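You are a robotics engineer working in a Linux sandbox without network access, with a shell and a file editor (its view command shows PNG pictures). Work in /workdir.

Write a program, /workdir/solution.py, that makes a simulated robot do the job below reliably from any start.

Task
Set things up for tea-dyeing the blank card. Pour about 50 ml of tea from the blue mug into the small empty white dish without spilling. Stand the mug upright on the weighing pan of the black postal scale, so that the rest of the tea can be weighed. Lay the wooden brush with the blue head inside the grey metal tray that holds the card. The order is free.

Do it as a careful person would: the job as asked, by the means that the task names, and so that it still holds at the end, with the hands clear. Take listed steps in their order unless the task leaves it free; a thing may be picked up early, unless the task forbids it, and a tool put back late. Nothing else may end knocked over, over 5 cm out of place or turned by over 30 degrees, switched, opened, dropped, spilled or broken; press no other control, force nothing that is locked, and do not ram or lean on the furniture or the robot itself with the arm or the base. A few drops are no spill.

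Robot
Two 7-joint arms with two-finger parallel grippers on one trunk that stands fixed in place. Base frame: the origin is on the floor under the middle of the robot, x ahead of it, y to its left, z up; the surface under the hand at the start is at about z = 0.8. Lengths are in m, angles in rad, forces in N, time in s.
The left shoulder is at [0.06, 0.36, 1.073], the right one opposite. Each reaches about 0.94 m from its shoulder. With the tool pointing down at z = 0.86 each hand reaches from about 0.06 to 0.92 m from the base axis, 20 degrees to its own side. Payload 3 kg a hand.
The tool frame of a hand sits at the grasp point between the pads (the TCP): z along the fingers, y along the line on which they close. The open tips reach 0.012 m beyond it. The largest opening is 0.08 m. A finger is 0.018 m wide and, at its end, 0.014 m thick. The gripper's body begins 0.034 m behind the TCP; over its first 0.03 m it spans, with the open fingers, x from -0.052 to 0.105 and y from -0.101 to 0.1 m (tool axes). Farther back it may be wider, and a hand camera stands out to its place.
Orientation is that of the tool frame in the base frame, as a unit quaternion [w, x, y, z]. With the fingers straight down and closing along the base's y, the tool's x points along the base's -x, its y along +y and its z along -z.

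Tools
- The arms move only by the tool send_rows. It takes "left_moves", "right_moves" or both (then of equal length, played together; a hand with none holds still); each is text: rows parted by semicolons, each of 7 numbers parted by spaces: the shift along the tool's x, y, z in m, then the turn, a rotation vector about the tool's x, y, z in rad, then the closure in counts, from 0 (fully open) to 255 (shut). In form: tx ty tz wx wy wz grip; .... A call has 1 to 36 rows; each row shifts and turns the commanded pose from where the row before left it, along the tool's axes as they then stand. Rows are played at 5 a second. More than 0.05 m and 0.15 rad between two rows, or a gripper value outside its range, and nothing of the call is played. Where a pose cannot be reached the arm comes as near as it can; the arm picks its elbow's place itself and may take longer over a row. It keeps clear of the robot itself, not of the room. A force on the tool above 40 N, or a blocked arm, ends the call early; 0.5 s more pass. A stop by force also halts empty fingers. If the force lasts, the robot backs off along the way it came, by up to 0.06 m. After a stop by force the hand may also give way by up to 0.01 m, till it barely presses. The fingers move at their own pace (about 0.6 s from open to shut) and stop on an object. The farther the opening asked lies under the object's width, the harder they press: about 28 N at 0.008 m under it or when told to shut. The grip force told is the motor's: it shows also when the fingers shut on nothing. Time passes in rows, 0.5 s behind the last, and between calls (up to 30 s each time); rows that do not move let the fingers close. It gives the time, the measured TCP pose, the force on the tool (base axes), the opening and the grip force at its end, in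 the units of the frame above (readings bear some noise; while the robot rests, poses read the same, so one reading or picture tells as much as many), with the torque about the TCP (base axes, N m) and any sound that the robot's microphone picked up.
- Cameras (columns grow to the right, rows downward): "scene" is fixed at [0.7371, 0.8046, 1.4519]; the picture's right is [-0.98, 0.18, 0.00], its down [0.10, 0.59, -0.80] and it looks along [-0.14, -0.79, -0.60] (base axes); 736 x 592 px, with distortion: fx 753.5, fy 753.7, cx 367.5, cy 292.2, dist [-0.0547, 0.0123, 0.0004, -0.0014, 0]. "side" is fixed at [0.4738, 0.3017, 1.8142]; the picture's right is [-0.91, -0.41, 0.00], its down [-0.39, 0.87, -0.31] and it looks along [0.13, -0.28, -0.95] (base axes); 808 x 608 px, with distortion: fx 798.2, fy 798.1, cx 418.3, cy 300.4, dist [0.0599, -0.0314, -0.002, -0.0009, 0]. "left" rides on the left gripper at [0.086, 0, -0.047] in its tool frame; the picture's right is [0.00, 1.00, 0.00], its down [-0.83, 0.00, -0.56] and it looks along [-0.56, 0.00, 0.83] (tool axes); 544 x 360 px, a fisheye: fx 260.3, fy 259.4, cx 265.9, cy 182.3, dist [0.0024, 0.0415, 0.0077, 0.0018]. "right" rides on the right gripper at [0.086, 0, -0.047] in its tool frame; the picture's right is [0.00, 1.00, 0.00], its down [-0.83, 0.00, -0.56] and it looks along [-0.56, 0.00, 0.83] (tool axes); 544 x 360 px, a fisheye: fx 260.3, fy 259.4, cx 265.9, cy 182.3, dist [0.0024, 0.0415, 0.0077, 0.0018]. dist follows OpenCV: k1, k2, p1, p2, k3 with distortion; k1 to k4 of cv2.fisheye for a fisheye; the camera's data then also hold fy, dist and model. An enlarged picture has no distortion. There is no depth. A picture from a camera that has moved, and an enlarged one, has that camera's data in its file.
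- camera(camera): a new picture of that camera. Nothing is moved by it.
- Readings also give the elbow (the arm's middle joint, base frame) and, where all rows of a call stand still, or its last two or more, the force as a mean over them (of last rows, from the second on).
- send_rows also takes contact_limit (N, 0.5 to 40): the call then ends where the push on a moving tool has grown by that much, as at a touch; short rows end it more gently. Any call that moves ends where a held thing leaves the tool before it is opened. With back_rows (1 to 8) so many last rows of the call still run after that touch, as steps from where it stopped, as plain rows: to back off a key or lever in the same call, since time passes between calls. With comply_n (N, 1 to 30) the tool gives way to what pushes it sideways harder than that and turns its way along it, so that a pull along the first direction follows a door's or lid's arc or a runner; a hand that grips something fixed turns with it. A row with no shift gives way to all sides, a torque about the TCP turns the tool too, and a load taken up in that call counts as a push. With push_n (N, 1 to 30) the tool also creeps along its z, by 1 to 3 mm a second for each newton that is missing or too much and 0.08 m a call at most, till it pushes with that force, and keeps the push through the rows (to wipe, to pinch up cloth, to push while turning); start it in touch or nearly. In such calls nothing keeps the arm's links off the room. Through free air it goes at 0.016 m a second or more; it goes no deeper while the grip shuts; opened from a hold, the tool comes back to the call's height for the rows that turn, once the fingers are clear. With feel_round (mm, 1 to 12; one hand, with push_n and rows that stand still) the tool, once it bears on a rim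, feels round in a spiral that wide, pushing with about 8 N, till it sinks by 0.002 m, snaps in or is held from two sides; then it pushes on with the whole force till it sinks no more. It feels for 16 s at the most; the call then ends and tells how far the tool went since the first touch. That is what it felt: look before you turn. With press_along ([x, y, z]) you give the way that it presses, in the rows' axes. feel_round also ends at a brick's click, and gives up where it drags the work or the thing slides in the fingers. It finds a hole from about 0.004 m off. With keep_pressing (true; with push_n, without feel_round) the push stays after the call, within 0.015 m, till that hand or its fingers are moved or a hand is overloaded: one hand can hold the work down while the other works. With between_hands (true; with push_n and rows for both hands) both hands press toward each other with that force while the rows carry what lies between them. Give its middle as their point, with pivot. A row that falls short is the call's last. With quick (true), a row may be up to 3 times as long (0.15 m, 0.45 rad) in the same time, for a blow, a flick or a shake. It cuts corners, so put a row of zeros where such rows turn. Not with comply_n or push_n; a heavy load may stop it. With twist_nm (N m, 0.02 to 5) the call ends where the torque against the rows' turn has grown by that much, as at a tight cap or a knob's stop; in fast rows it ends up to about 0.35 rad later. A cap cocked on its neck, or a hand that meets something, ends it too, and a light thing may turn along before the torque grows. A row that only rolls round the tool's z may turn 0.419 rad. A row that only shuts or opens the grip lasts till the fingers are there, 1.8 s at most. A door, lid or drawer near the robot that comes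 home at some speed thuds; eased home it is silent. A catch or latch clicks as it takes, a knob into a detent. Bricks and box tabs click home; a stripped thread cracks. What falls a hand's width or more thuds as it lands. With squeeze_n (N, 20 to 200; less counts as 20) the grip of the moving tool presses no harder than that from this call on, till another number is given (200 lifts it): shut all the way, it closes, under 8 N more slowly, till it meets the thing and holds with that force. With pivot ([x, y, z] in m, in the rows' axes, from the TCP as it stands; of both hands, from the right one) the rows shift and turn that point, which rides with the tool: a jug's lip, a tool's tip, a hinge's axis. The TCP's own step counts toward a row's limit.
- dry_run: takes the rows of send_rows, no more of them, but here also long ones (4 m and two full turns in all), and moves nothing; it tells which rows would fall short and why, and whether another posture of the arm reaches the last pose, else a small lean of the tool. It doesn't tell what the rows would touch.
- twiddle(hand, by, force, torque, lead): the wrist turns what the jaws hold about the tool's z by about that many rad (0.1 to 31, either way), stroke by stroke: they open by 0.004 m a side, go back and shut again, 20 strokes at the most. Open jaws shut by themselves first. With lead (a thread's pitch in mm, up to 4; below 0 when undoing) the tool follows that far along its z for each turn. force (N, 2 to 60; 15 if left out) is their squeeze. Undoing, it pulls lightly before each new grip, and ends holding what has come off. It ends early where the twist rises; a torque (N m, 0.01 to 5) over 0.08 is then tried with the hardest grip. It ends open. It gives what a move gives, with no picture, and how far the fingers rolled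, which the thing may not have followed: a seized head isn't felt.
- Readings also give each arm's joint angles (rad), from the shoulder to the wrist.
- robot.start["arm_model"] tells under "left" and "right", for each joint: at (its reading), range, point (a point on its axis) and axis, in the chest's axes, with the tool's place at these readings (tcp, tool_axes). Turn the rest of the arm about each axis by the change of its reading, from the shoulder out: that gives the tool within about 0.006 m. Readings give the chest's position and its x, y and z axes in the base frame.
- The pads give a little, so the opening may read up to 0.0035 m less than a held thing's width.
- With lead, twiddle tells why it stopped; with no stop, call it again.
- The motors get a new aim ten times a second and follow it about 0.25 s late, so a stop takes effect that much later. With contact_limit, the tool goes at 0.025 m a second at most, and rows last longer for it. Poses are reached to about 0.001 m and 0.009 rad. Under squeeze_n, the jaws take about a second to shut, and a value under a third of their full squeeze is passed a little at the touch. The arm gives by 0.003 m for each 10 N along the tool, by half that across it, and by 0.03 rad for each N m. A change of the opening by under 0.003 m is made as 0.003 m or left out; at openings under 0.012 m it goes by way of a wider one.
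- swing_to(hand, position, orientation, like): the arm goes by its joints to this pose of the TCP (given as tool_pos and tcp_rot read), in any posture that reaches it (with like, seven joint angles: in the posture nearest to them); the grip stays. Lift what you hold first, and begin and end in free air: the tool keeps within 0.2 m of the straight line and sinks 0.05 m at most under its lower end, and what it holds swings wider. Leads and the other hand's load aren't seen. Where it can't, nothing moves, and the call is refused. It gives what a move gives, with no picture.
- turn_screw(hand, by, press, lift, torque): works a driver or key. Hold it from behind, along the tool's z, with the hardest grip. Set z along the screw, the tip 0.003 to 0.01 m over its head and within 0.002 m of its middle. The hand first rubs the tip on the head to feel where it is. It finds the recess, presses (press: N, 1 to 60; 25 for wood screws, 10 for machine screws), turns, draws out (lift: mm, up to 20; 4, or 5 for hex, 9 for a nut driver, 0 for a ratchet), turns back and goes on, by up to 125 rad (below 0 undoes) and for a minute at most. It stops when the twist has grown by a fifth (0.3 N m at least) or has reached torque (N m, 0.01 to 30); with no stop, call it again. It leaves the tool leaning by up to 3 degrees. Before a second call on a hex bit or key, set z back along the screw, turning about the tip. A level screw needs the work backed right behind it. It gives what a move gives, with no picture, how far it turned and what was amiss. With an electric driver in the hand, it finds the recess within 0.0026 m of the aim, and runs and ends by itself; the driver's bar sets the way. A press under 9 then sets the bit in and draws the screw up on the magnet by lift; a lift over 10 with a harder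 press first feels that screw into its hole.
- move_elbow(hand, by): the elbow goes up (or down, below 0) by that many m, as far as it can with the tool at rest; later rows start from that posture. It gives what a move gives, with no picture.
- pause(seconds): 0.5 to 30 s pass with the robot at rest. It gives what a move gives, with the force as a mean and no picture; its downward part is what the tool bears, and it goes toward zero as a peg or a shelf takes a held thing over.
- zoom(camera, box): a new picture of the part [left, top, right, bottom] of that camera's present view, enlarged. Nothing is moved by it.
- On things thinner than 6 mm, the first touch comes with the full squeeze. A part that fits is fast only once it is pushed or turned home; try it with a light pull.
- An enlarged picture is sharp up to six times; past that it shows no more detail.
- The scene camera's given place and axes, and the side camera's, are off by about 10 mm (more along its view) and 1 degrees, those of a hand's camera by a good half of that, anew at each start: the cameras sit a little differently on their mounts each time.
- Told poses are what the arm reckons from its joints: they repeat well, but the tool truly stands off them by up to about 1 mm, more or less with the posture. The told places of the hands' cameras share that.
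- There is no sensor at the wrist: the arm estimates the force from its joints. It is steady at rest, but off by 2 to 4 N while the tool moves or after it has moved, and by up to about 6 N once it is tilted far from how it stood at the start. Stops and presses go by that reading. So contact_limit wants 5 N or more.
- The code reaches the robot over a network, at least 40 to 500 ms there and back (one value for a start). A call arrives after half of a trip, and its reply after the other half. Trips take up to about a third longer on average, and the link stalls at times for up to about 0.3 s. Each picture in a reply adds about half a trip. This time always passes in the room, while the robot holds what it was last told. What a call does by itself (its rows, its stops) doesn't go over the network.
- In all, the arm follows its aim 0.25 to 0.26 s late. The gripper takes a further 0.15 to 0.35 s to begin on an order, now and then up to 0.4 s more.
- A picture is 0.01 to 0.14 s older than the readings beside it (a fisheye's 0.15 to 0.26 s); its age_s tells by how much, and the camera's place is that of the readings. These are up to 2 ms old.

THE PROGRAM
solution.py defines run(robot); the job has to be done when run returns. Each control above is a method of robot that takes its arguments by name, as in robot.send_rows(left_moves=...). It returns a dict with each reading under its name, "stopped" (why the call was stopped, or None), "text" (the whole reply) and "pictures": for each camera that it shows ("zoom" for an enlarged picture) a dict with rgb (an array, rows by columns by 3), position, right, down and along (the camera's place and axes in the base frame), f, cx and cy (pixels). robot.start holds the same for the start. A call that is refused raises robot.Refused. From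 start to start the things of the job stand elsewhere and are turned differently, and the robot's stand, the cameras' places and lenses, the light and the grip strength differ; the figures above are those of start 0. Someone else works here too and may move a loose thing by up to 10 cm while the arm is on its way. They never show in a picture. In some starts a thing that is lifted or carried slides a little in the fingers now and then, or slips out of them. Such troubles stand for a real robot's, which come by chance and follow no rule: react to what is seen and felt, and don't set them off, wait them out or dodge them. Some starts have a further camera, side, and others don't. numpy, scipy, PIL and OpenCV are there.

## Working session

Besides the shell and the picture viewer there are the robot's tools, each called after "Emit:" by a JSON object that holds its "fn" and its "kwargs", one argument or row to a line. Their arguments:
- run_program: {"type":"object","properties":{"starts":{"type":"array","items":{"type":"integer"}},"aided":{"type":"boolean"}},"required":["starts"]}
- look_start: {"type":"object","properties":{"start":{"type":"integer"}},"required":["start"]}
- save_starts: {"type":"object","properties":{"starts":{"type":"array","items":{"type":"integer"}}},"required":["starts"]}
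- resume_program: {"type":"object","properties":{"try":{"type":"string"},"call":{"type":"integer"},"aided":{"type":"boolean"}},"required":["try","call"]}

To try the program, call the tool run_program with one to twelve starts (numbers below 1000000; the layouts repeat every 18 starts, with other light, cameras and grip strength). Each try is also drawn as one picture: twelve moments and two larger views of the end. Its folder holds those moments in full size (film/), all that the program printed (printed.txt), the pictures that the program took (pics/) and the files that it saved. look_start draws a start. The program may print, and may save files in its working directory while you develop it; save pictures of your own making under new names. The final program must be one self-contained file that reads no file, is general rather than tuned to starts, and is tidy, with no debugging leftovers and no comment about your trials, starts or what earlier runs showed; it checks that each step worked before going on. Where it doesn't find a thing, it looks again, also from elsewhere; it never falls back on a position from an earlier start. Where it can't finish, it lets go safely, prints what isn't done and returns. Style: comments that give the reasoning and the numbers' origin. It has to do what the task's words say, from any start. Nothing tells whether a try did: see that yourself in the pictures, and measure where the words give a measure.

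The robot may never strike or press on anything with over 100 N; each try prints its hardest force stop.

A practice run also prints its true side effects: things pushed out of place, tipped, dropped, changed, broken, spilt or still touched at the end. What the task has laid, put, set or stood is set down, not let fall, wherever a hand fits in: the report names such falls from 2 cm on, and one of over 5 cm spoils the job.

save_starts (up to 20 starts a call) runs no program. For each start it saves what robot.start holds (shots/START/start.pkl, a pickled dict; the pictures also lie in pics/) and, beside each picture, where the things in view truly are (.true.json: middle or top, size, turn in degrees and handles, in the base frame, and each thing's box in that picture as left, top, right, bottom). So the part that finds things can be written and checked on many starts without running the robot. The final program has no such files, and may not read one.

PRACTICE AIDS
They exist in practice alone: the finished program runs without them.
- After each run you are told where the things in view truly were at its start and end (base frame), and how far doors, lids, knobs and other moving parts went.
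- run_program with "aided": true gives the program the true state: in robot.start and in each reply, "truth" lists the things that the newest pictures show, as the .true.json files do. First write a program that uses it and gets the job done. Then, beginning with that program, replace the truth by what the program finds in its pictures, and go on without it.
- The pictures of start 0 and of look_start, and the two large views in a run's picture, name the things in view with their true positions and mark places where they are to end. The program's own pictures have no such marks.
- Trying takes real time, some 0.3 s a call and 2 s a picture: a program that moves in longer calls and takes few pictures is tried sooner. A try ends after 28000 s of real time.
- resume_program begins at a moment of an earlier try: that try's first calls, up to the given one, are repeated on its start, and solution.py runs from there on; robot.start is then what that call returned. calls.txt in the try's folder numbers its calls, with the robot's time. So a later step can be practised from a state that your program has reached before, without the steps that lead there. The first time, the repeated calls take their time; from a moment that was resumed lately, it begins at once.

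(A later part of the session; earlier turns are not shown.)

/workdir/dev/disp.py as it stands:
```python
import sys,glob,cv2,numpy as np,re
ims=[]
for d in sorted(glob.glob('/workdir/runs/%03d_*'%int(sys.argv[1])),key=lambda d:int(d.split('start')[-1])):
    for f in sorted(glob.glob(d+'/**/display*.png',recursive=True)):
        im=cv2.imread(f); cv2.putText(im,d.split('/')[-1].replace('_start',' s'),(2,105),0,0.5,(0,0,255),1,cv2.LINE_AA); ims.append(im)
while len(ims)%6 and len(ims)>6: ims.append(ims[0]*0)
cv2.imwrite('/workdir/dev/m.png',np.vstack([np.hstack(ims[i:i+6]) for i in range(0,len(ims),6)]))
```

Emit:
{"fn": "run_program", "kwargs": {
  "starts": [7202,7205,7200,5408,7212,7213,7214,7215,7216,7217]
}}

```text
start 7202: the program ran to its end; ended at 173 s after 102 calls; force stops 0; side effects: none; picture: runs/043_start7202/film.png
truly, at the start (base frame, m): mug middle [0.824, 0.059, 0.847], turned -66.0 degrees; dye dish middle [0.629, 0.007, 0.815], turned 94.0 degrees; postal scale pan top [0.615, 0.17, 0.818], turned -90.0 degrees; paste brush middle [0.801, -0.206, 0.806], turned -74.0 degrees; dyeing tray top [0.545, -0.185, 0.802], turned 83.0 degrees; spray bottle trigger middle [0.817, -0.369, 0.98], turned to -0.0 degrees (shut 0.0, open 20.0); dyeing tray middle [0.545, -0.185, 0.807], turned 83.0 degrees; blank dyeing card middle [0.545, -0.185, 0.802], turned 86.0 degrees; sponge middle [0.54, -0.4, 0.816]; postal scale tare button middle [0.511, 0.115, 0.819], slid to -0.0 (shut 0.0, open 0.002); postal scale middle [0.597, 0.17, 0.809], turned -90.0 degrees; spray bottle middle [0.817, -0.4, 0.912], turned -90.0 degrees; wax pellet middle [0.579, 0.351, 0.805], turned -39.0 degrees; wax pellet middle [0.601, 0.354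, 0.805], turned 29.0 degrees; wax pellet middle [0.581, 0.373, 0.805], turned -56.0 degrees; wax pellet middle [0.619, 0.356, 0.805], turned 97.0 degrees
truly, at the end (base frame, m): mug middle [0.621, 0.153, 0.865], turned -59.0 degrees; dye dish middle [0.629, 0.007, 0.815], turned 94.0 degrees; postal scale pan top [0.615, 0.17, 0.818], turned -90.0 degrees; paste brush middle [0.548, -0.173, 0.808], turned 57.0 degrees; dyeing tray top [0.545, -0.185, 0.802], turned 83.0 degrees; bee seal die middle [0.5, 0.46, 0.844], turned -90.0 degrees; sponge middle [0.54, -0.4, 0.816]; stone tile middle [0.51, 0.57, 0.804], turned -90.0 degrees; blank dyeing card middle [0.545, -0.185, 0.802], turned 86.0 degrees; dyeing tray middle [0.545, -0.185, 0.807], turned 83.0 degrees; wax pellet middle [0.584, 0.407, 0.805], turned -90.0 degrees; wax pellet middle [0.597, 0.404, 0.805], turned -22.0 degrees; wax pellet tray middle [0.6, 0.38, 0.806], turned -90.0 degrees; wax pellet middle [0.622, 0.405, 0.805], turned 46.0 degrees; wax warmer switch middle [0.639, 0.51, 0.822], turned to 8.0 degrees (shut 8.0, open -8.0); melting spoon middle [0.7, 0.568, 0.852], turned -90.0 degrees
truly, parts that move: spray bottle trigger turns from 0 (shut) to 20 (open) degrees: -0 at the start, -0 to -0 on the way, -0 at the end; postal scale tare button slides from 0 (shut) to 2 (open) mm: -0 at the start, -0 to -0 on the way, -0 at the end; right supply cupboard door turns from 0 (shut) to 108 (open) degrees: 0 at the start, 0 to 0 on the way, 0 at the end; wax warmer switch turns from 8 (shut) to -8 (open) degrees: 8 at the start, 8 to 8 on the way, 8 at the end

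start 7205: the program ran to its end; ended at 146 s after 100 calls; force stops 0; side effects: none; picture: runs/043_start7205/film.png
truly, at the start (base frame, m): mug middle [0.732, 0.075, 0.847], turned 96.0 degrees; dye dish middle [0.48, 0.136, 0.815], turned -90.0 degrees; postal scale pan top [0.528, 0.276, 0.818], turned -90.0 degrees; paste brush middle [0.728, -0.109, 0.806], turned 9.0 degrees; dyeing tray top [0.51, -0.044, 0.802], turned -90.0 degrees; spray bottle trigger middle [0.73, -0.264, 0.98], turned to -0.0 degrees (shut 0.0, open 20.0); spray bottle middle [0.73, -0.295, 0.912], turned -90.0 degrees; dyeing tray middle [0.51, -0.044, 0.807], turned -90.0 degrees; blank dyeing card middle [0.51, -0.044, 0.802], turned -87.0 degrees; postal scale middle [0.51, 0.276, 0.809], turned -90.0 degrees; sponge middle [0.49, -0.35, 0.816]; postal scale tare button middle [0.424, 0.221, 0.819], slid to -0.0 (shut 0.0, open 0.002); wax pellet middle [0.529, 0.401, 0.805], turned -39.0 degrees; wax pellet middle [0.551, 0.404, 0.805], turned 29.0 degrees; wax pellet middle [0.569, 0.406, 0.805], turned 97.0 degrees; button tin middle [0.74, 0.34, 1.5], turned -90.0 degrees
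truly, at the end (base frame, m): mug middle [0.509, 0.283, 0.865], turned 142.0 degrees; dye dish middle [0.48, 0.136, 0.815], turned -90.0 degrees; postal scale pan top [0.528, 0.276, 0.818], turned -90.0 degrees; paste brush middle [0.507, -0.048, 0.808], turned -65.0 degrees; dyeing tray top [0.51, -0.044, 0.802], turned -90.0 degrees; bee seal die middle [0.45, 0.51, 0.844], turned -90.0 degrees; sponge middle [0.49, -0.35, 0.816]; wax pellet middle [0.533, 0.442, 0.805], turned -73.0 degrees; wax pellet middle [0.531, 0.423, 0.805], turned -56.0 degrees; wax pellet middle [0.534, 0.457, 0.805], turned -90.0 degrees; wax pellet middle [0.529, 0.401, 0.805], turned -39.0 degrees; wax pellet middle [0.547, 0.454, 0.805], turned -22.0 degrees; wax pellet middle [0.547, 0.439, 0.805], turned -5.0 degrees; wax pellet middle [0.549, 0.424, 0.805], turned 12.0 degrees; wax pellet tray middle [0.55, 0.43, 0.806], turned -90.0 degrees; wax pellet middle [0.551, 0.404, 0.805], turned 29.0 degrees
truly, parts that move: spray bottle trigger turns from 0 (shut) to 20 (open) degrees: -0 at the start, -0 to -0 on the way, -0 at the end; postal scale tare button slides from 0 (shut) to 2 (open) mm: -0 at the start, -0 to -0 on the way, -0 at the end; right supply cupboard door turns from 0 (shut) to 108 (open) degrees: 0 at the start, 0 to 0 on the way, 0 at the end

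start 7200: the program ran to its end; ended at 155 s after 105 calls; force stops 0; side effects: none; picture: runs/043_start7200/film.png
truly, at the start (base frame, m): mug middle [0.818, 0.122, 0.847], turned 172.0 degrees; dye dish middle [0.579, 0.077, 0.815], turned 157.0 degrees; postal scale pan top [0.676, 0.27, 0.818], turned -90.0 degrees; paste brush middle [0.86, -0.074, 0.806], turned 66.0 degrees; dyeing tray top [0.63, -0.087, 0.802], turned 3.0 degrees; postal scale tare button middle [0.572, 0.215, 0.819], slid to -0.0 (shut 0.0, open 0.002); postal scale middle [0.658, 0.27, 0.809], turned -90.0 degrees; sponge middle [0.59, -0.3, 0.816]; dyeing tray middle [0.63, -0.087, 0.807], turned 3.0 degrees; blank dyeing card middle [0.63, -0.087, 0.802], turned 6.0 degrees; spray bottle trigger middle [0.878, -0.269, 0.98], turned to -0.0 degrees (shut 0.0, open 20.0); wax pellet middle [0.629, 0.451, 0.805], turned -39.0 degrees; wax pellet middle [0.651, 0.454, 0.805], turned 29.0 degrees; wax pellet middle [0.632, 0.473, 0.805], turned -56.0 degrees; wax pellet middle [0.669, 0.456, 0.805], turned 97.0 degrees; wax pellet middle [0.649, 0.474, 0.805], turned 12.0 degrees
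truly, at the end (base frame, m): mug middle [0.657, 0.269, 0.865], turned 180.0 degrees; dye dish middle [0.579, 0.077, 0.815], turned 157.0 degrees; postal scale pan top [0.676, 0.27, 0.818], turned -90.0 degrees; paste brush middle [0.63, -0.09, 0.808], turned -23.0 degrees; dyeing tray top [0.63, -0.087, 0.802], turned 3.0 degrees; bee seal die middle [0.55, 0.56, 0.844], turned -90.0 degrees; sponge middle [0.59, -0.3, 0.816]; wax pellet middle [0.629, 0.451, 0.805], turned -39.0 degrees; wax pellet middle [0.632, 0.473, 0.805], turned -56.0 degrees; wax pellet middle [0.633, 0.492, 0.805], turned -73.0 degrees; wax pellet middle [0.634, 0.507, 0.805], turned -90.0 degrees; wax pellet middle [0.649, 0.474, 0.805], turned 12.0 degrees; wax pellet middle [0.647, 0.489, 0.805], turned -5.0 degrees; wax pellet middle [0.651, 0.454, 0.805], turned 29.0 degrees; wax pellet middle [0.647, 0.504, 0.805], turned -22.0 degrees; wax pellet tray middle [0.65, 0.48, 0.806], turned -90.0 degrees
truly, parts that move: postal scale tare button slides from 0 (shut) to 2 (open) mm: -0 at the start, -0 to -0 on the way, -0 at the end; spray bottle trigger turns from 0 (shut) to 20 (open) degrees: -0 at the start, -0 to -0 on the way, -0 at the end; right supply cupboard door turns from 0 (shut) to 108 (open) degrees: 0 at the start, 0 to 0 on the way, 0 at the end

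start 5408: the program ran to its end; ended at 135 s after 101 calls; force stops 0; side effects: none; picture: runs/043_start5408/film.png
truly, at the start (base frame, m): mug middle [0.756, 0.221, 0.847], turned -22.0 degrees; dye dish middle [0.53, 0.129, 0.815], turned -90.0 degrees; postal scale pan top [0.578, 0.269, 0.818], turned -90.0 degrees; paste brush middle [0.6, -0.255, 0.806], turned 178.0 degrees; dyeing tray top [0.679, -0.058, 0.802], turned 2.0 degrees; spray bottle trigger middle [0.78, -0.27, 0.98], turned to -0.0 degrees (shut 0.0, open 20.0); postal scale tare button middle [0.474, 0.214, 0.819], slid to -0.0 (shut 0.0, open 0.002); spray bottle middle [0.78, -0.301, 0.912], turned -90.0 degrees; postal scale middle [0.56, 0.269, 0.809], turned -90.0 degrees; wax pellet middle [0.579, 0.401, 0.805], turned -39.0 degrees; wax pellet middle [0.601, 0.404, 0.805], turned 29.0 degrees; sponge middle [0.54, -0.35, 0.816]; wax pellet middle [0.581, 0.423, 0.805], turned -56.0 degrees; wax pellet middle [0.619, 0.406, 0.805], turned 97.0 degrees; wax pellet middle [0.599, 0.424, 0.805], turned 12.0 degrees; bee seal die middle [0.5, 0.51, 0.844], turned -90.0 degrees
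truly, at the end (base frame, m): mug middle [0.59, 0.258, 0.865], turned -36.0 degrees; dye dish middle [0.53, 0.129, 0.815], turned -90.0 degrees; postal scale pan top [0.578, 0.269, 0.818], turned -90.0 degrees; paste brush middle [0.671, -0.061, 0.808], turned 157.0 degrees; dyeing tray top [0.679, -0.058, 0.802], turned 2.0 degrees; bee seal die middle [0.5, 0.51, 0.844], turned -90.0 degrees; sponge middle [0.54, -0.35, 0.816]; wax pellet middle [0.581, 0.423, 0.805], turned -56.0 degrees; wax pellet middle [0.583, 0.442, 0.805], turned -73.0 degrees; wax pellet middle [0.584, 0.457, 0.805], turned -90.0 degrees; wax pellet middle [0.579, 0.401, 0.805], turned -39.0 degrees; stone tile middle [0.51, 0.62, 0.804], turned -90.0 degrees; wax pellet middle [0.597, 0.454, 0.805], turned -22.0 degrees; wax pellet middle [0.597, 0.439, 0.805], turned -5.0 degrees; wax pellet middle [0.599, 0.424, 0.805], turned 12.0 degrees; wax pellet tray middle [0.6, 0.43, 0.806], turned -90.0 degrees
truly, parts that move: spray bottle trigger turns from 0 (shut) to 20 (open) degrees: -0 at the start, -0 to -0 on the way, -0 at the end; postal scale tare button slides from 0 (shut) to 2 (open) mm: -0 at the start, -0 to -0 on the way, -0 at the end; right supply cupboard door turns from 0 (shut) to 108 (open) degrees: 0 at the start, 0 to 0 on the way, 0 at the end

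start 7212: the program ran to its end; ended at 146 s after 104 calls; force stops 0; side effects: none; picture: runs/043_start7212/film.png
truly, at the start (base frame, m): mug middle [0.725, 0.124, 0.847], turned -92.0 degrees; dye dish middle [0.53, 0.116, 0.815], turned -90.0 degrees; postal scale pan top [0.578, 0.256, 0.818], turned -90.0 degrees; paste brush middle [0.746, -0.088, 0.806], turned -94.0 degrees; dyeing tray top [0.566, -0.136, 0.802], turned 72.0 degrees; postal scale tare button middle [0.474, 0.201, 0.819], slid to -0.0 (shut 0.0, open 0.002); postal scale middle [0.56, 0.256, 0.809], turned -90.0 degrees; dyeing tray middle [0.566, -0.136, 0.807], turned 72.0 degrees; blank dyeing card middle [0.566, -0.136, 0.802], turned 75.0 degrees; wax pellet middle [0.579, 0.401, 0.805], turned -39.0 degrees; spray bottle trigger middle [0.78, -0.284, 0.98], turned to -0.0 degrees (shut 0.0, open 20.0); wax pellet middle [0.601, 0.404, 0.805], turned 29.0 degrees; wax pellet middle [0.581, 0.423, 0.805], turned -56.0 degrees; wax pellet middle [0.619, 0.406, 0.805], turned 97.0 degrees; bee seal die middle [0.5, 0.51, 0.844], turned -90.0 degrees; wax pellet middle [0.599, 0.424, 0.805], turned 12.0 degrees
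truly, at the end (base frame, m): mug middle [0.561, 0.25, 0.865], turned -159.0 degrees; dye dish middle [0.53, 0.116, 0.815], turned -90.0 degrees; postal scale pan top [0.578, 0.256, 0.818], turned -90.0 degrees; paste brush middle [0.57, -0.132, 0.808], turned 47.0 degrees; dyeing tray top [0.566, -0.136, 0.802], turned 72.0 degrees; bee seal die middle [0.5, 0.51, 0.844], turned -90.0 degrees; sponge middle [0.54, -0.35, 0.816]; wax pellet middle [0.581, 0.423, 0.805], turned -56.0 degrees; wax pellet middle [0.583, 0.442, 0.805], turned -73.0 degrees; wax pellet middle [0.584, 0.457, 0.805], turned -90.0 degrees; wax pellet middle [0.579, 0.401, 0.805], turned -39.0 degrees; stone tile middle [0.51, 0.62, 0.804], turned -90.0 degrees; wax pellet middle [0.597, 0.454, 0.805], turned -22.0 degrees; wax pellet middle [0.597, 0.439, 0.805], turned -5.0 degrees; wax pellet middle [0.599, 0.424, 0.805], turned 12.0 degrees; wax pellet tray middle [0.6, 0.43, 0.806], turned -90.0 degrees
truly, parts that move: postal scale tare button slides from 0 (shut) to 2 (open) mm: -0 at the start, -0 to -0 on the way, -0 at the end; spray bottle trigger turns from 0 (shut) to 20 (open) degrees: -0 at the start, -0 to -0 on the way, -0 at the end; right supply cupboard door turns from 0 (shut) to 108 (open) degrees: 0 at the start, 0 to 0 on the way, 0 at the end

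start 7213: the program ran to its end; ended at 188 s after 114 calls; force stops 0; side effects: none; picture: runs/043_start7213/film.png
truly, at the start (base frame, m): mug middle [0.788, 0.239, 0.847], turned 73.0 degrees; dye dish middle [0.53, 0.197, 0.815], turned -90.0 degrees; postal scale pan top [0.578, 0.337, 0.818], turned -90.0 degrees; paste brush middle [0.649, -0.293, 0.806], turned -97.0 degrees; dyeing tray top [0.56, 0.017, 0.802], turned -90.0 degrees; spray bottle trigger middle [0.78, -0.202, 0.98], turned to -0.0 degrees (shut 0.0, open 20.0); postal scale middle [0.56, 0.337, 0.809], turned -90.0 degrees; bee seal die middle [0.5, 0.56, 0.844], turned -90.0 degrees; postal scale tare button middle [0.474, 0.282, 0.819], slid to -0.0 (shut 0.0, open 0.002); wax pellet middle [0.582, 0.473, 0.805], turned -56.0 degrees; wax pellet middle [0.601, 0.454, 0.805], turned 29.0 degrees; wax pellet middle [0.599, 0.474, 0.805], turned 12.0 degrees; wax pellet middle [0.583, 0.492, 0.805], turned -73.0 degrees; wax pellet middle [0.619, 0.456, 0.805], turned 97.0 degrees; wax pellet middle [0.597, 0.489, 0.805], turned -5.0 degrees; wax pellet tray middle [0.6, 0.48, 0.806], turned -90.0 degrees
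truly, at the end (base frame, m): mug middle [0.561, 0.344, 0.865], turned 147.0 degrees; dye dish middle [0.53, 0.197, 0.815], turned -90.0 degrees; postal scale pan top [0.578, 0.337, 0.818], turned -90.0 degrees; paste brush middle [0.557, 0.011, 0.808], turned -115.0 degrees; dyeing tray top [0.56, 0.017, 0.802], turned -90.0 degrees; bee seal die middle [0.5, 0.56, 0.844], turned -90.0 degrees; sponge middle [0.54, -0.3, 0.816]; postal scale tare button middle [0.474, 0.282, 0.819], slid to -0.0 (shut 0.0, open 0.002); postal scale middle [0.56, 0.337, 0.809], turned -90.0 degrees; wax pellet middle [0.584, 0.507, 0.805], turned -90.0 degrees; wax pellet middle [0.597, 0.504, 0.805], turned -22.0 degrees; wax pellet tray middle [0.6, 0.48, 0.806], turned -90.0 degrees; wax pellet middle [0.622, 0.486, 0.805], turned 63.0 degrees; stone tile middle [0.51, 0.67, 0.804], turned -90.0 degrees; wax warmer switch middle [0.639, 0.61, 0.822], turned to 8.0 degrees (shut 8.0, open -8.0); spray bottle trigger middle [0.78, -0.202, 0.98], turned to -0.0 degrees (shut 0.0, open 20.0)
truly, parts that move: spray bottle trigger turns from 0 (shut) to 20 (open) degrees: -0 at the start, -0 to -0 on the way, -0 at the end; postal scale tare button slides from 0 (shut) to 2 (open) mm: -0 at the start, -0 to -0 on the way, -0 at the end; right supply cupboard door turns from 0 (shut) to 108 (open) degrees: 0 at the start, 0 to 0 on the way, 0 at the end; wax warmer switch turns from 8 (shut) to -8 (open) degrees: 8 at the start, 8 to 8 on the way, 8 at the end

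start 7214: the program ran to its end; ended at 144 s after 102 calls; force stops 0; side effects: none; picture: runs/043_start7214/film.png
truly, at the start (base frame, m): mug middle [0.803, 0.103, 0.847], turned 110.0 degrees; dye dish middle [0.53, 0.031, 0.815], turned -90.0 degrees; postal scale pan top [0.578, 0.171, 0.818], turned -90.0 degrees; paste brush middle [0.745, -0.084, 0.806], turned 111.0 degrees; dyeing tray top [0.56, -0.149, 0.802], turned -90.0 degrees; spray bottle trigger middle [0.78, -0.368, 0.98], turned to -0.0 degrees (shut 0.0, open 20.0); sponge middle [0.54, -0.35, 0.816]; dyeing tray middle [0.56, -0.149, 0.807], turned -90.0 degrees; blank dyeing card middle [0.56, -0.149, 0.802], turned -87.0 degrees; postal scale middle [0.56, 0.171, 0.809], turned -90.0 degrees; postal scale tare button middle [0.474, 0.116, 0.819], slid to -0.0 (shut 0.0, open 0.002); spray bottle middle [0.78, -0.399, 0.912], turned -90.0 degrees; wax pellet middle [0.581, 0.423, 0.805], turned -56.0 degrees; wax pellet middle [0.599, 0.424, 0.805], turned 12.0 degrees; wax pellet middle [0.621, 0.422, 0.805], turned 80.0 degrees; wax pellet tray middle [0.6, 0.43, 0.806], turned -90.0 degrees
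truly, at the end (base frame, m): mug middle [0.567, 0.181, 0.865], turned 131.0 degrees; dye dish middle [0.53, 0.031, 0.815], turned -90.0 degrees; postal scale pan top [0.578, 0.171, 0.818], turned -90.0 degrees; paste brush middle [0.559, -0.152, 0.808], turned -115.0 degrees; dyeing tray top [0.56, -0.149, 0.802], turned -90.0 degrees; bee seal die middle [0.5, 0.51, 0.844], turned -90.0 degrees; sponge middle [0.54, -0.35, 0.816]; stone tile middle [0.51, 0.62, 0.804], turned -90.0 degrees; wax pellet tray middle [0.6, 0.43, 0.806], turned -90.0 degrees; dyeing tray middle [0.56, -0.149, 0.807], turned -90.0 degrees; blank dyeing card middle [0.56, -0.149, 0.802], turned -87.0 degrees; wax warmer switch middle [0.639, 0.56, 0.822], turned to 8.0 degrees (shut 8.0, open -8.0); spray bottle trigger middle [0.78, -0.368, 0.98], turned to -0.0 degrees (shut 0.0, open 20.0); melting spoon middle [0.7, 0.618, 0.852], turned -90.0 degrees
truly, parts that move: spray bottle trigger turns from 0 (shut) to 20 (open) degrees: -0 at the start, -0 to -0 on the way, -0 at the end; postal scale tare button slides from 0 (shut) to 2 (open) mm: -0 at the start, -0 to -0 on the way, -0 at the end; right supply cupboard door turns from 0 (shut) to 108 (open) degrees: 0 at the start, 0 to 0 on the way, 0 at the end; wax warmer switch turns from 8 (shut) to -8 (open) degrees: 8 at the start, 8 to 8 on the way, 8 at the end

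start 7215: the program ran to its end; ended at 164 s after 113 calls; force stops 0; side effects: none; picture: runs/043_start7215/film.png
truly, at the start (base frame, m): mug middle [0.763, 0.085, 0.847], turned 168.0 degrees; dye dish middle [0.526, 0.08, 0.815], turned -90.0 degrees; postal scale pan top [0.574, 0.22, 0.818], turned -90.0 degrees; paste brush middle [0.706, -0.119, 0.806], turned 58.0 degrees; dyeing tray top [0.502, -0.14, 0.802], turned -101.0 degrees; dyeing tray middle [0.502, -0.14, 0.807], turned -101.0 degrees; blank dyeing card middle [0.502, -0.14, 0.802], turned -98.0 degrees; spray bottle trigger middle [0.776, -0.319, 0.98], turned to -0.0 degrees (shut 0.0, open 20.0); postal scale middle [0.556, 0.22, 0.809], turned -90.0 degrees; postal scale tare button middle [0.47, 0.165, 0.819], slid to -0.0 (shut 0.0, open 0.002); sponge middle [0.49, -0.35, 0.816]; wax pellet middle [0.569, 0.406, 0.805], turned 97.0 degrees; wax pellet middle [0.551, 0.404, 0.805], turned 29.0 degrees; wax pellet middle [0.529, 0.401, 0.805], turned -39.0 degrees; wax pellet middle [0.571, 0.422, 0.805], turned 80.0 degrees; paste tin middle [0.786, 0.3, 0.811], turned -90.0 degrees
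truly, at the end (base frame, m): mug middle [0.558, 0.223, 0.865], turned 165.0 degrees; dye dish middle [0.526, 0.08, 0.815], turned -90.0 degrees; postal scale pan top [0.574, 0.22, 0.818], turned -90.0 degrees; paste brush middle [0.504, -0.135, 0.808], turned 54.0 degrees; dyeing tray top [0.502, -0.14, 0.802], turned -101.0 degrees; bee seal die middle [0.45, 0.51, 0.844], turned -90.0 degrees; sponge middle [0.49, -0.35, 0.816]; wax pellet middle [0.533, 0.442, 0.805], turned -73.0 degrees; wax pellet middle [0.531, 0.423, 0.805], turned -56.0 degrees; wax pellet middle [0.534, 0.457, 0.805], turned -90.0 degrees; wax pellet middle [0.529, 0.401, 0.805], turned -39.0 degrees; wax pellet middle [0.547, 0.454, 0.805], turned -22.0 degrees; wax pellet middle [0.547, 0.439, 0.805], turned -5.0 degrees; wax pellet middle [0.549, 0.424, 0.805], turned 12.0 degrees; wax pellet tray middle [0.55, 0.43, 0.806], turned -90.0 degrees; wax pellet middle [0.551, 0.404, 0.805], turned 29.0 degrees
truly, parts that move: spray bottle trigger turns from 0 (shut) to 20 (open) degrees: -0 at the start, -0 to -0 on the way, -0 at the end; postal scale tare button slides from 0 (shut) to 2 (open) mm: -0 at the start, -0 to -0 on the way, -0 at the end; right supply cupboard door turns from 0 (shut) to 108 (open) degrees: 0 at the start, 0 to 0 on the way, 0 at the end

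start 7216: the program ran to its end; ended at 176 s after 102 calls; force stops 0; side effects: none; picture: runs/043_start7216/film.png
truly, at the start (base frame, m): mug middle [0.86, 0.109, 0.847], turned -168.0 degrees; dye dish middle [0.58, 0.124, 0.815], turned -90.0 degrees; postal scale pan top [0.628, 0.264, 0.818], turned -90.0 degrees; paste brush middle [0.815, -0.101, 0.806], turned -143.0 degrees; dyeing tray top [0.61, -0.056, 0.802], turned -90.0 degrees; postal scale middle [0.61, 0.264, 0.809], turned -90.0 degrees; postal scale tare button middle [0.524, 0.209, 0.819], slid to -0.0 (shut 0.0, open 0.002); wax pellet middle [0.629, 0.401, 0.805], turned -39.0 degrees; wax pellet middle [0.651, 0.404, 0.805], turned 29.0 degrees; wax pellet middle [0.631, 0.423, 0.805], turned -56.0 degrees; wax pellet middle [0.669, 0.406, 0.805], turned 97.0 degrees; wax pellet middle [0.649, 0.424, 0.805], turned 12.0 degrees; wax pellet middle [0.671, 0.422, 0.805], turned 80.0 degrees; wax pellet tray middle [0.65, 0.43, 0.806], turned -90.0 degrees; wax pellet middle [0.633, 0.442, 0.805], turned -73.0 degrees; wax pellet middle [0.647, 0.439, 0.805], turned -5.0 degrees
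truly, at the end (base frame, m): mug middle [0.607, 0.257, 0.865], turned -165.0 degrees; dye dish middle [0.58, 0.124, 0.815], turned -90.0 degrees; postal scale pan top [0.628, 0.264, 0.818], turned -90.0 degrees; paste brush middle [0.601, -0.061, 0.808], turned -115.0 degrees; dyeing tray top [0.61, -0.056, 0.802], turned -90.0 degrees; bee seal die middle [0.55, 0.51, 0.844], turned -90.0 degrees; sponge middle [0.59, -0.35, 0.816]; stone tile middle [0.56, 0.62, 0.804], turned -90.0 degrees; postal scale tare button middle [0.524, 0.209, 0.819], slid to -0.0 (shut 0.0, open 0.002); wax pellet middle [0.647, 0.439, 0.805], turned -5.0 degrees; wax pellet tray middle [0.65, 0.43, 0.806], turned -90.0 degrees; postal scale middle [0.61, 0.264, 0.809], turned -90.0 degrees; wax pellet middle [0.672, 0.436, 0.805], turned 63.0 degrees; wax pellet middle [0.669, 0.406, 0.805], turned 97.0 degrees; wax pellet middle [0.671, 0.422, 0.805], turned 80.0 degrees; wax warmer switch middle [0.689, 0.56, 0.822], turned to 8.0 degrees (shut 8.0, open -8.0)
truly, parts that move: postal scale tare button slides from 0 (shut) to 2 (open) mm: -0 at the start, -0 to -0 on the way, -0 at the end; spray bottle trigger turns from 0 (shut) to 20 (open) degrees: -0 at the start, -0 to -0 on the way, -0 at the end; right supply cupboard door turns from 0 (shut) to 108 (open) degrees: 0 at the start, 0 to 0 on the way, 0 at the end; wax warmer switch turns from 8 (shut) to -8 (open) degrees: 8 at the start, 8 to 8 on the way, 8 at the end

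start 7217: the program ran to its end; ended at 130 s after 91 calls; force stops 0; side effects: none; picture: runs/043_start7217/film.png
truly, at the start (base frame, m): mug middle [0.805, -0.059, 0.847], turned 88.0 degrees; dye dish middle [0.53, 0.03, 0.815], turned -90.0 degrees; postal scale pan top [0.578, 0.17, 0.818], turned -90.0 degrees; paste brush middle [0.767, -0.207, 0.806], turned -27.0 degrees; dyeing tray top [0.56, -0.15, 0.802], turned -90.0 degrees; postal scale middle [0.56, 0.17, 0.809], turned -90.0 degrees; postal scale tare button middle [0.474, 0.115, 0.819], slid to -0.0 (shut 0.0, open 0.002); spray bottle trigger middle [0.78, -0.37, 0.98], turned to -0.0 degrees (shut 0.0, open 20.0); sponge middle [0.54, -0.35, 0.816]; dyeing tray middle [0.56, -0.15, 0.807], turned -90.0 degrees; blank dyeing card middle [0.56, -0.15, 0.802], turned -87.0 degrees; paste tin middle [0.79, 0.25, 0.811], turned -90.0 degrees; wax pellet middle [0.579, 0.401, 0.805], turned -39.0 degrees; wax pellet middle [0.601, 0.404, 0.805], turned 29.0 degrees; wax pellet middle [0.619, 0.406, 0.805], turned 97.0 degrees; wax pellet middle [0.581, 0.423, 0.805], turned -56.0 degrees
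truly, at the end (base frame, m): mug middle [0.577, 0.185, 0.865], turned 86.0 degrees; dye dish middle [0.53, 0.03, 0.815], turned -90.0 degrees; postal scale pan top [0.578, 0.17, 0.818], turned -90.0 degrees; paste brush middle [0.56, -0.153, 0.808], turned -65.0 degrees; dyeing tray top [0.56, -0.15, 0.802], turned -90.0 degrees; bee seal die middle [0.5, 0.51, 0.844], turned -90.0 degrees; sponge middle [0.54, -0.35, 0.816]; wax pellet middle [0.581, 0.423, 0.805], turned -56.0 degrees; wax pellet middle [0.579, 0.401, 0.805], turned -39.0 degrees; stone tile middle [0.51, 0.62, 0.804], turned -90.0 degrees; wax pellet middle [0.597, 0.454, 0.805], turned -22.0 degrees; wax pellet tray middle [0.6, 0.43, 0.806], turned -90.0 degrees; dyeing tray middle [0.56, -0.15, 0.807], turned -90.0 degrees; blank dyeing card middle [0.56, -0.15, 0.802], turned -87.0 degrees; wax warmer switch middle [0.639, 0.56, 0.822], turned to 8.0 degrees (shut 8.0, open -8.0); spray bottle trigger middle [0.78, -0.37, 0.98], turned to -0.0 degrees (shut 0.0, open 20.0)
truly, parts that move: postal scale tare button slides from 0 (shut) to 2 (open) mm: -0 at the start, -0 to -0 on the way, -0 at the end; spray bottle trigger turns from 0 (shut) to 20 (open) degrees: -0 at the start, -0 to -0 on the way, -0 at the end; right supply cupboard door turns from 0 (shut) to 108 (open) degrees: 0 at the start, 0 to 0 on the way, 0 at the end; wax warmer switch turns from 8 (shut) to -8 (open) degrees: 8 at the start, 8 to 8 on the way, 8 at the end
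```

```bash
cd /workdir/dev; python3 sm.py 43; python3 disp.py 043
```

```text
5408 d.64/1.0 S d.7/1.0 d.51/0.45 am v180.1/0.0 Pl z-15 ... d.77/0.62 z-12 POUR z-9 .. t0.8 x am v126.5/53.6 as ab w24:0.0 ab at laid-0.071 ab w24:1.0 b24:1.0 x Gr(0.49)223 ... t0.87 x at laid0.0207 S-d
7200 d.69/1.0 S d.58/1.0 d.84/1.0 am v178.3/0.0 Pl z-16 ... d.76/0.52 POUR z-13 .. t0.86 x am v124.7/53.6 as ab SLIDE x MISSED ab w24:1.0 b24:1.0 x Gr(0.46)164 ...... t0.8 x at laid0.0165 S-d
7202 d.72/1.0 S d.6/1.0 d.76/1.0 am v178.3/0.0 Pl z-18 . z-11 . d.77/0.67 POUR .. t0.91 x am v122.8/55.4 as ab w24:1.0 b7:0.81 x Gr(2.62)166 ......... t0.69 x at laid0.0029 S-d
7205 d.72/1.0 S d.76/1.0 d.01/0.48 am v179.2/0.0 d.57/1.0 Pl z-15 ... d.46/0.17 d.69/1.0 POUR z-12 .. t0.81 x am v126.5/52.6 as ab w24:1.0 b24:1.0 x Gr(0.68)164 ...... t0.9 x at laid0.0191 S-d
7212 d.63/1.0 S d.71/1.0 d.81/1.0 am v181.0/0.0 Pl z-16 ... d.74/0.62 POUR .. t0.83 x am v130.2/50.8 as ab w24:1.0 b24:0.93 x Gr(0.64)16 ......... t0.75 x at laid0.0065 S-d
7213 d.82/1.0 S d.2/1.0 d.59/0.54 am v180.1/0.0 d.33/1.0 Pl z-14 ... d.43/0.18 d.47/0.19 d.8/0.46 POUR .. t0.78 x am v127.5/52.6 as ab w24:0.0 DETOUR ab ab w24:0.98 b24:1.0 x Gr(2.06)223 ....... t0.85 x at laid0.0174 S-d
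7214 d.71/1.0 S d.72/1.0 d.77/1.0 am v182.0/0.0 Pl z-15 ... d.44/0.15 d.85/1.0 POUR .. t0.87 x am v129.3/52.6 as ab w24:1.0 b17:1.0 x Gr(0.69)157 ......... t0.74 x at laid0.0204 S-d
7215 d.68/1.0 S d.54/1.0 d.81/0.79 am v180.1/0.0 Pl z-15 . z-13 . z-16 . z-14 d.45/0.08 d.68/1.0 POUR . z-10 . t0.72 x am v127.5/52.6 as ab w24:1.0 b24:0.96 x Gr(0.6)164 x . at laid-0.1701 ab w24:1.0 b24:0.99 x Gr(0.6)164 .... t0.76 x at laid0.016 S-d
7216 d.65/1.0 S d.78/1.0 d.85/1.0 MISSED am v178.3/0.0 Pl z-18 ... d.67/0.65 POUR .. t0.86 x am v124.7/53.6 as ab w24:0.0 ab ab w24:1.0 b13:1.0 x Gr(0.74)196 ..... t0.66 x at laid0.0192 S-d
7217 d.7/1.0 S d.74/1.0 d.0/0.0 am v181.0/0.0 d.78/1.0 Pr z-16 ... d.74/0.71 POUR . t0.87 x am v129.3/51.7 as ab w24:1.0 b24:1.0 x Gr(0.62)165 ..... t0.89 x at laid0.0175 S-d
```

View /workdir/dev/m.png

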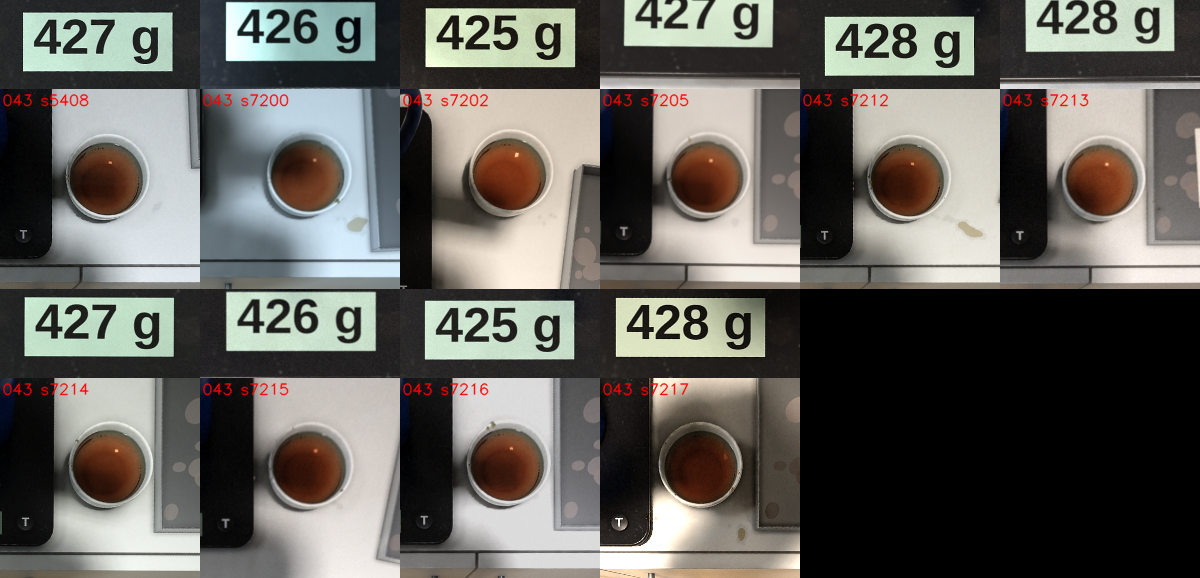

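```bash
cd /workdir/dev && cp -r src src_v6 && wc -l src/* && cat build.sh
```

```text
    64 src/a_head.py
   134 src/b_view.py
    65 src/c_cal.py
   337 src/d_find.py
   172 src/e_close.py
   165 src/f_arm.py
   300 src/g_room.py
   318 src/h_mug.py
   319 src/i_brush.py
    24 src/j_run.py
    37 src/z_dev.py
  1935 total
#!/bin/bash
# build.sh [final] [extra python line]
cd /workdir/dev/src
if [ "$1" = final ]; then cat [a-y]_*.py | grep -v '#DEV' > /workdir/solution.py
else cat [a-z]_*.py > /workdir/solution.py; echo "$1" >> /workdir/solution.py; fi
python3 -m pyflakes /workdir/solution.py 2>/dev/null; python3 -c "import ast;ast.parse(open('/workdir/solution.py').read())"; wc -l /workdir/solution.py
```

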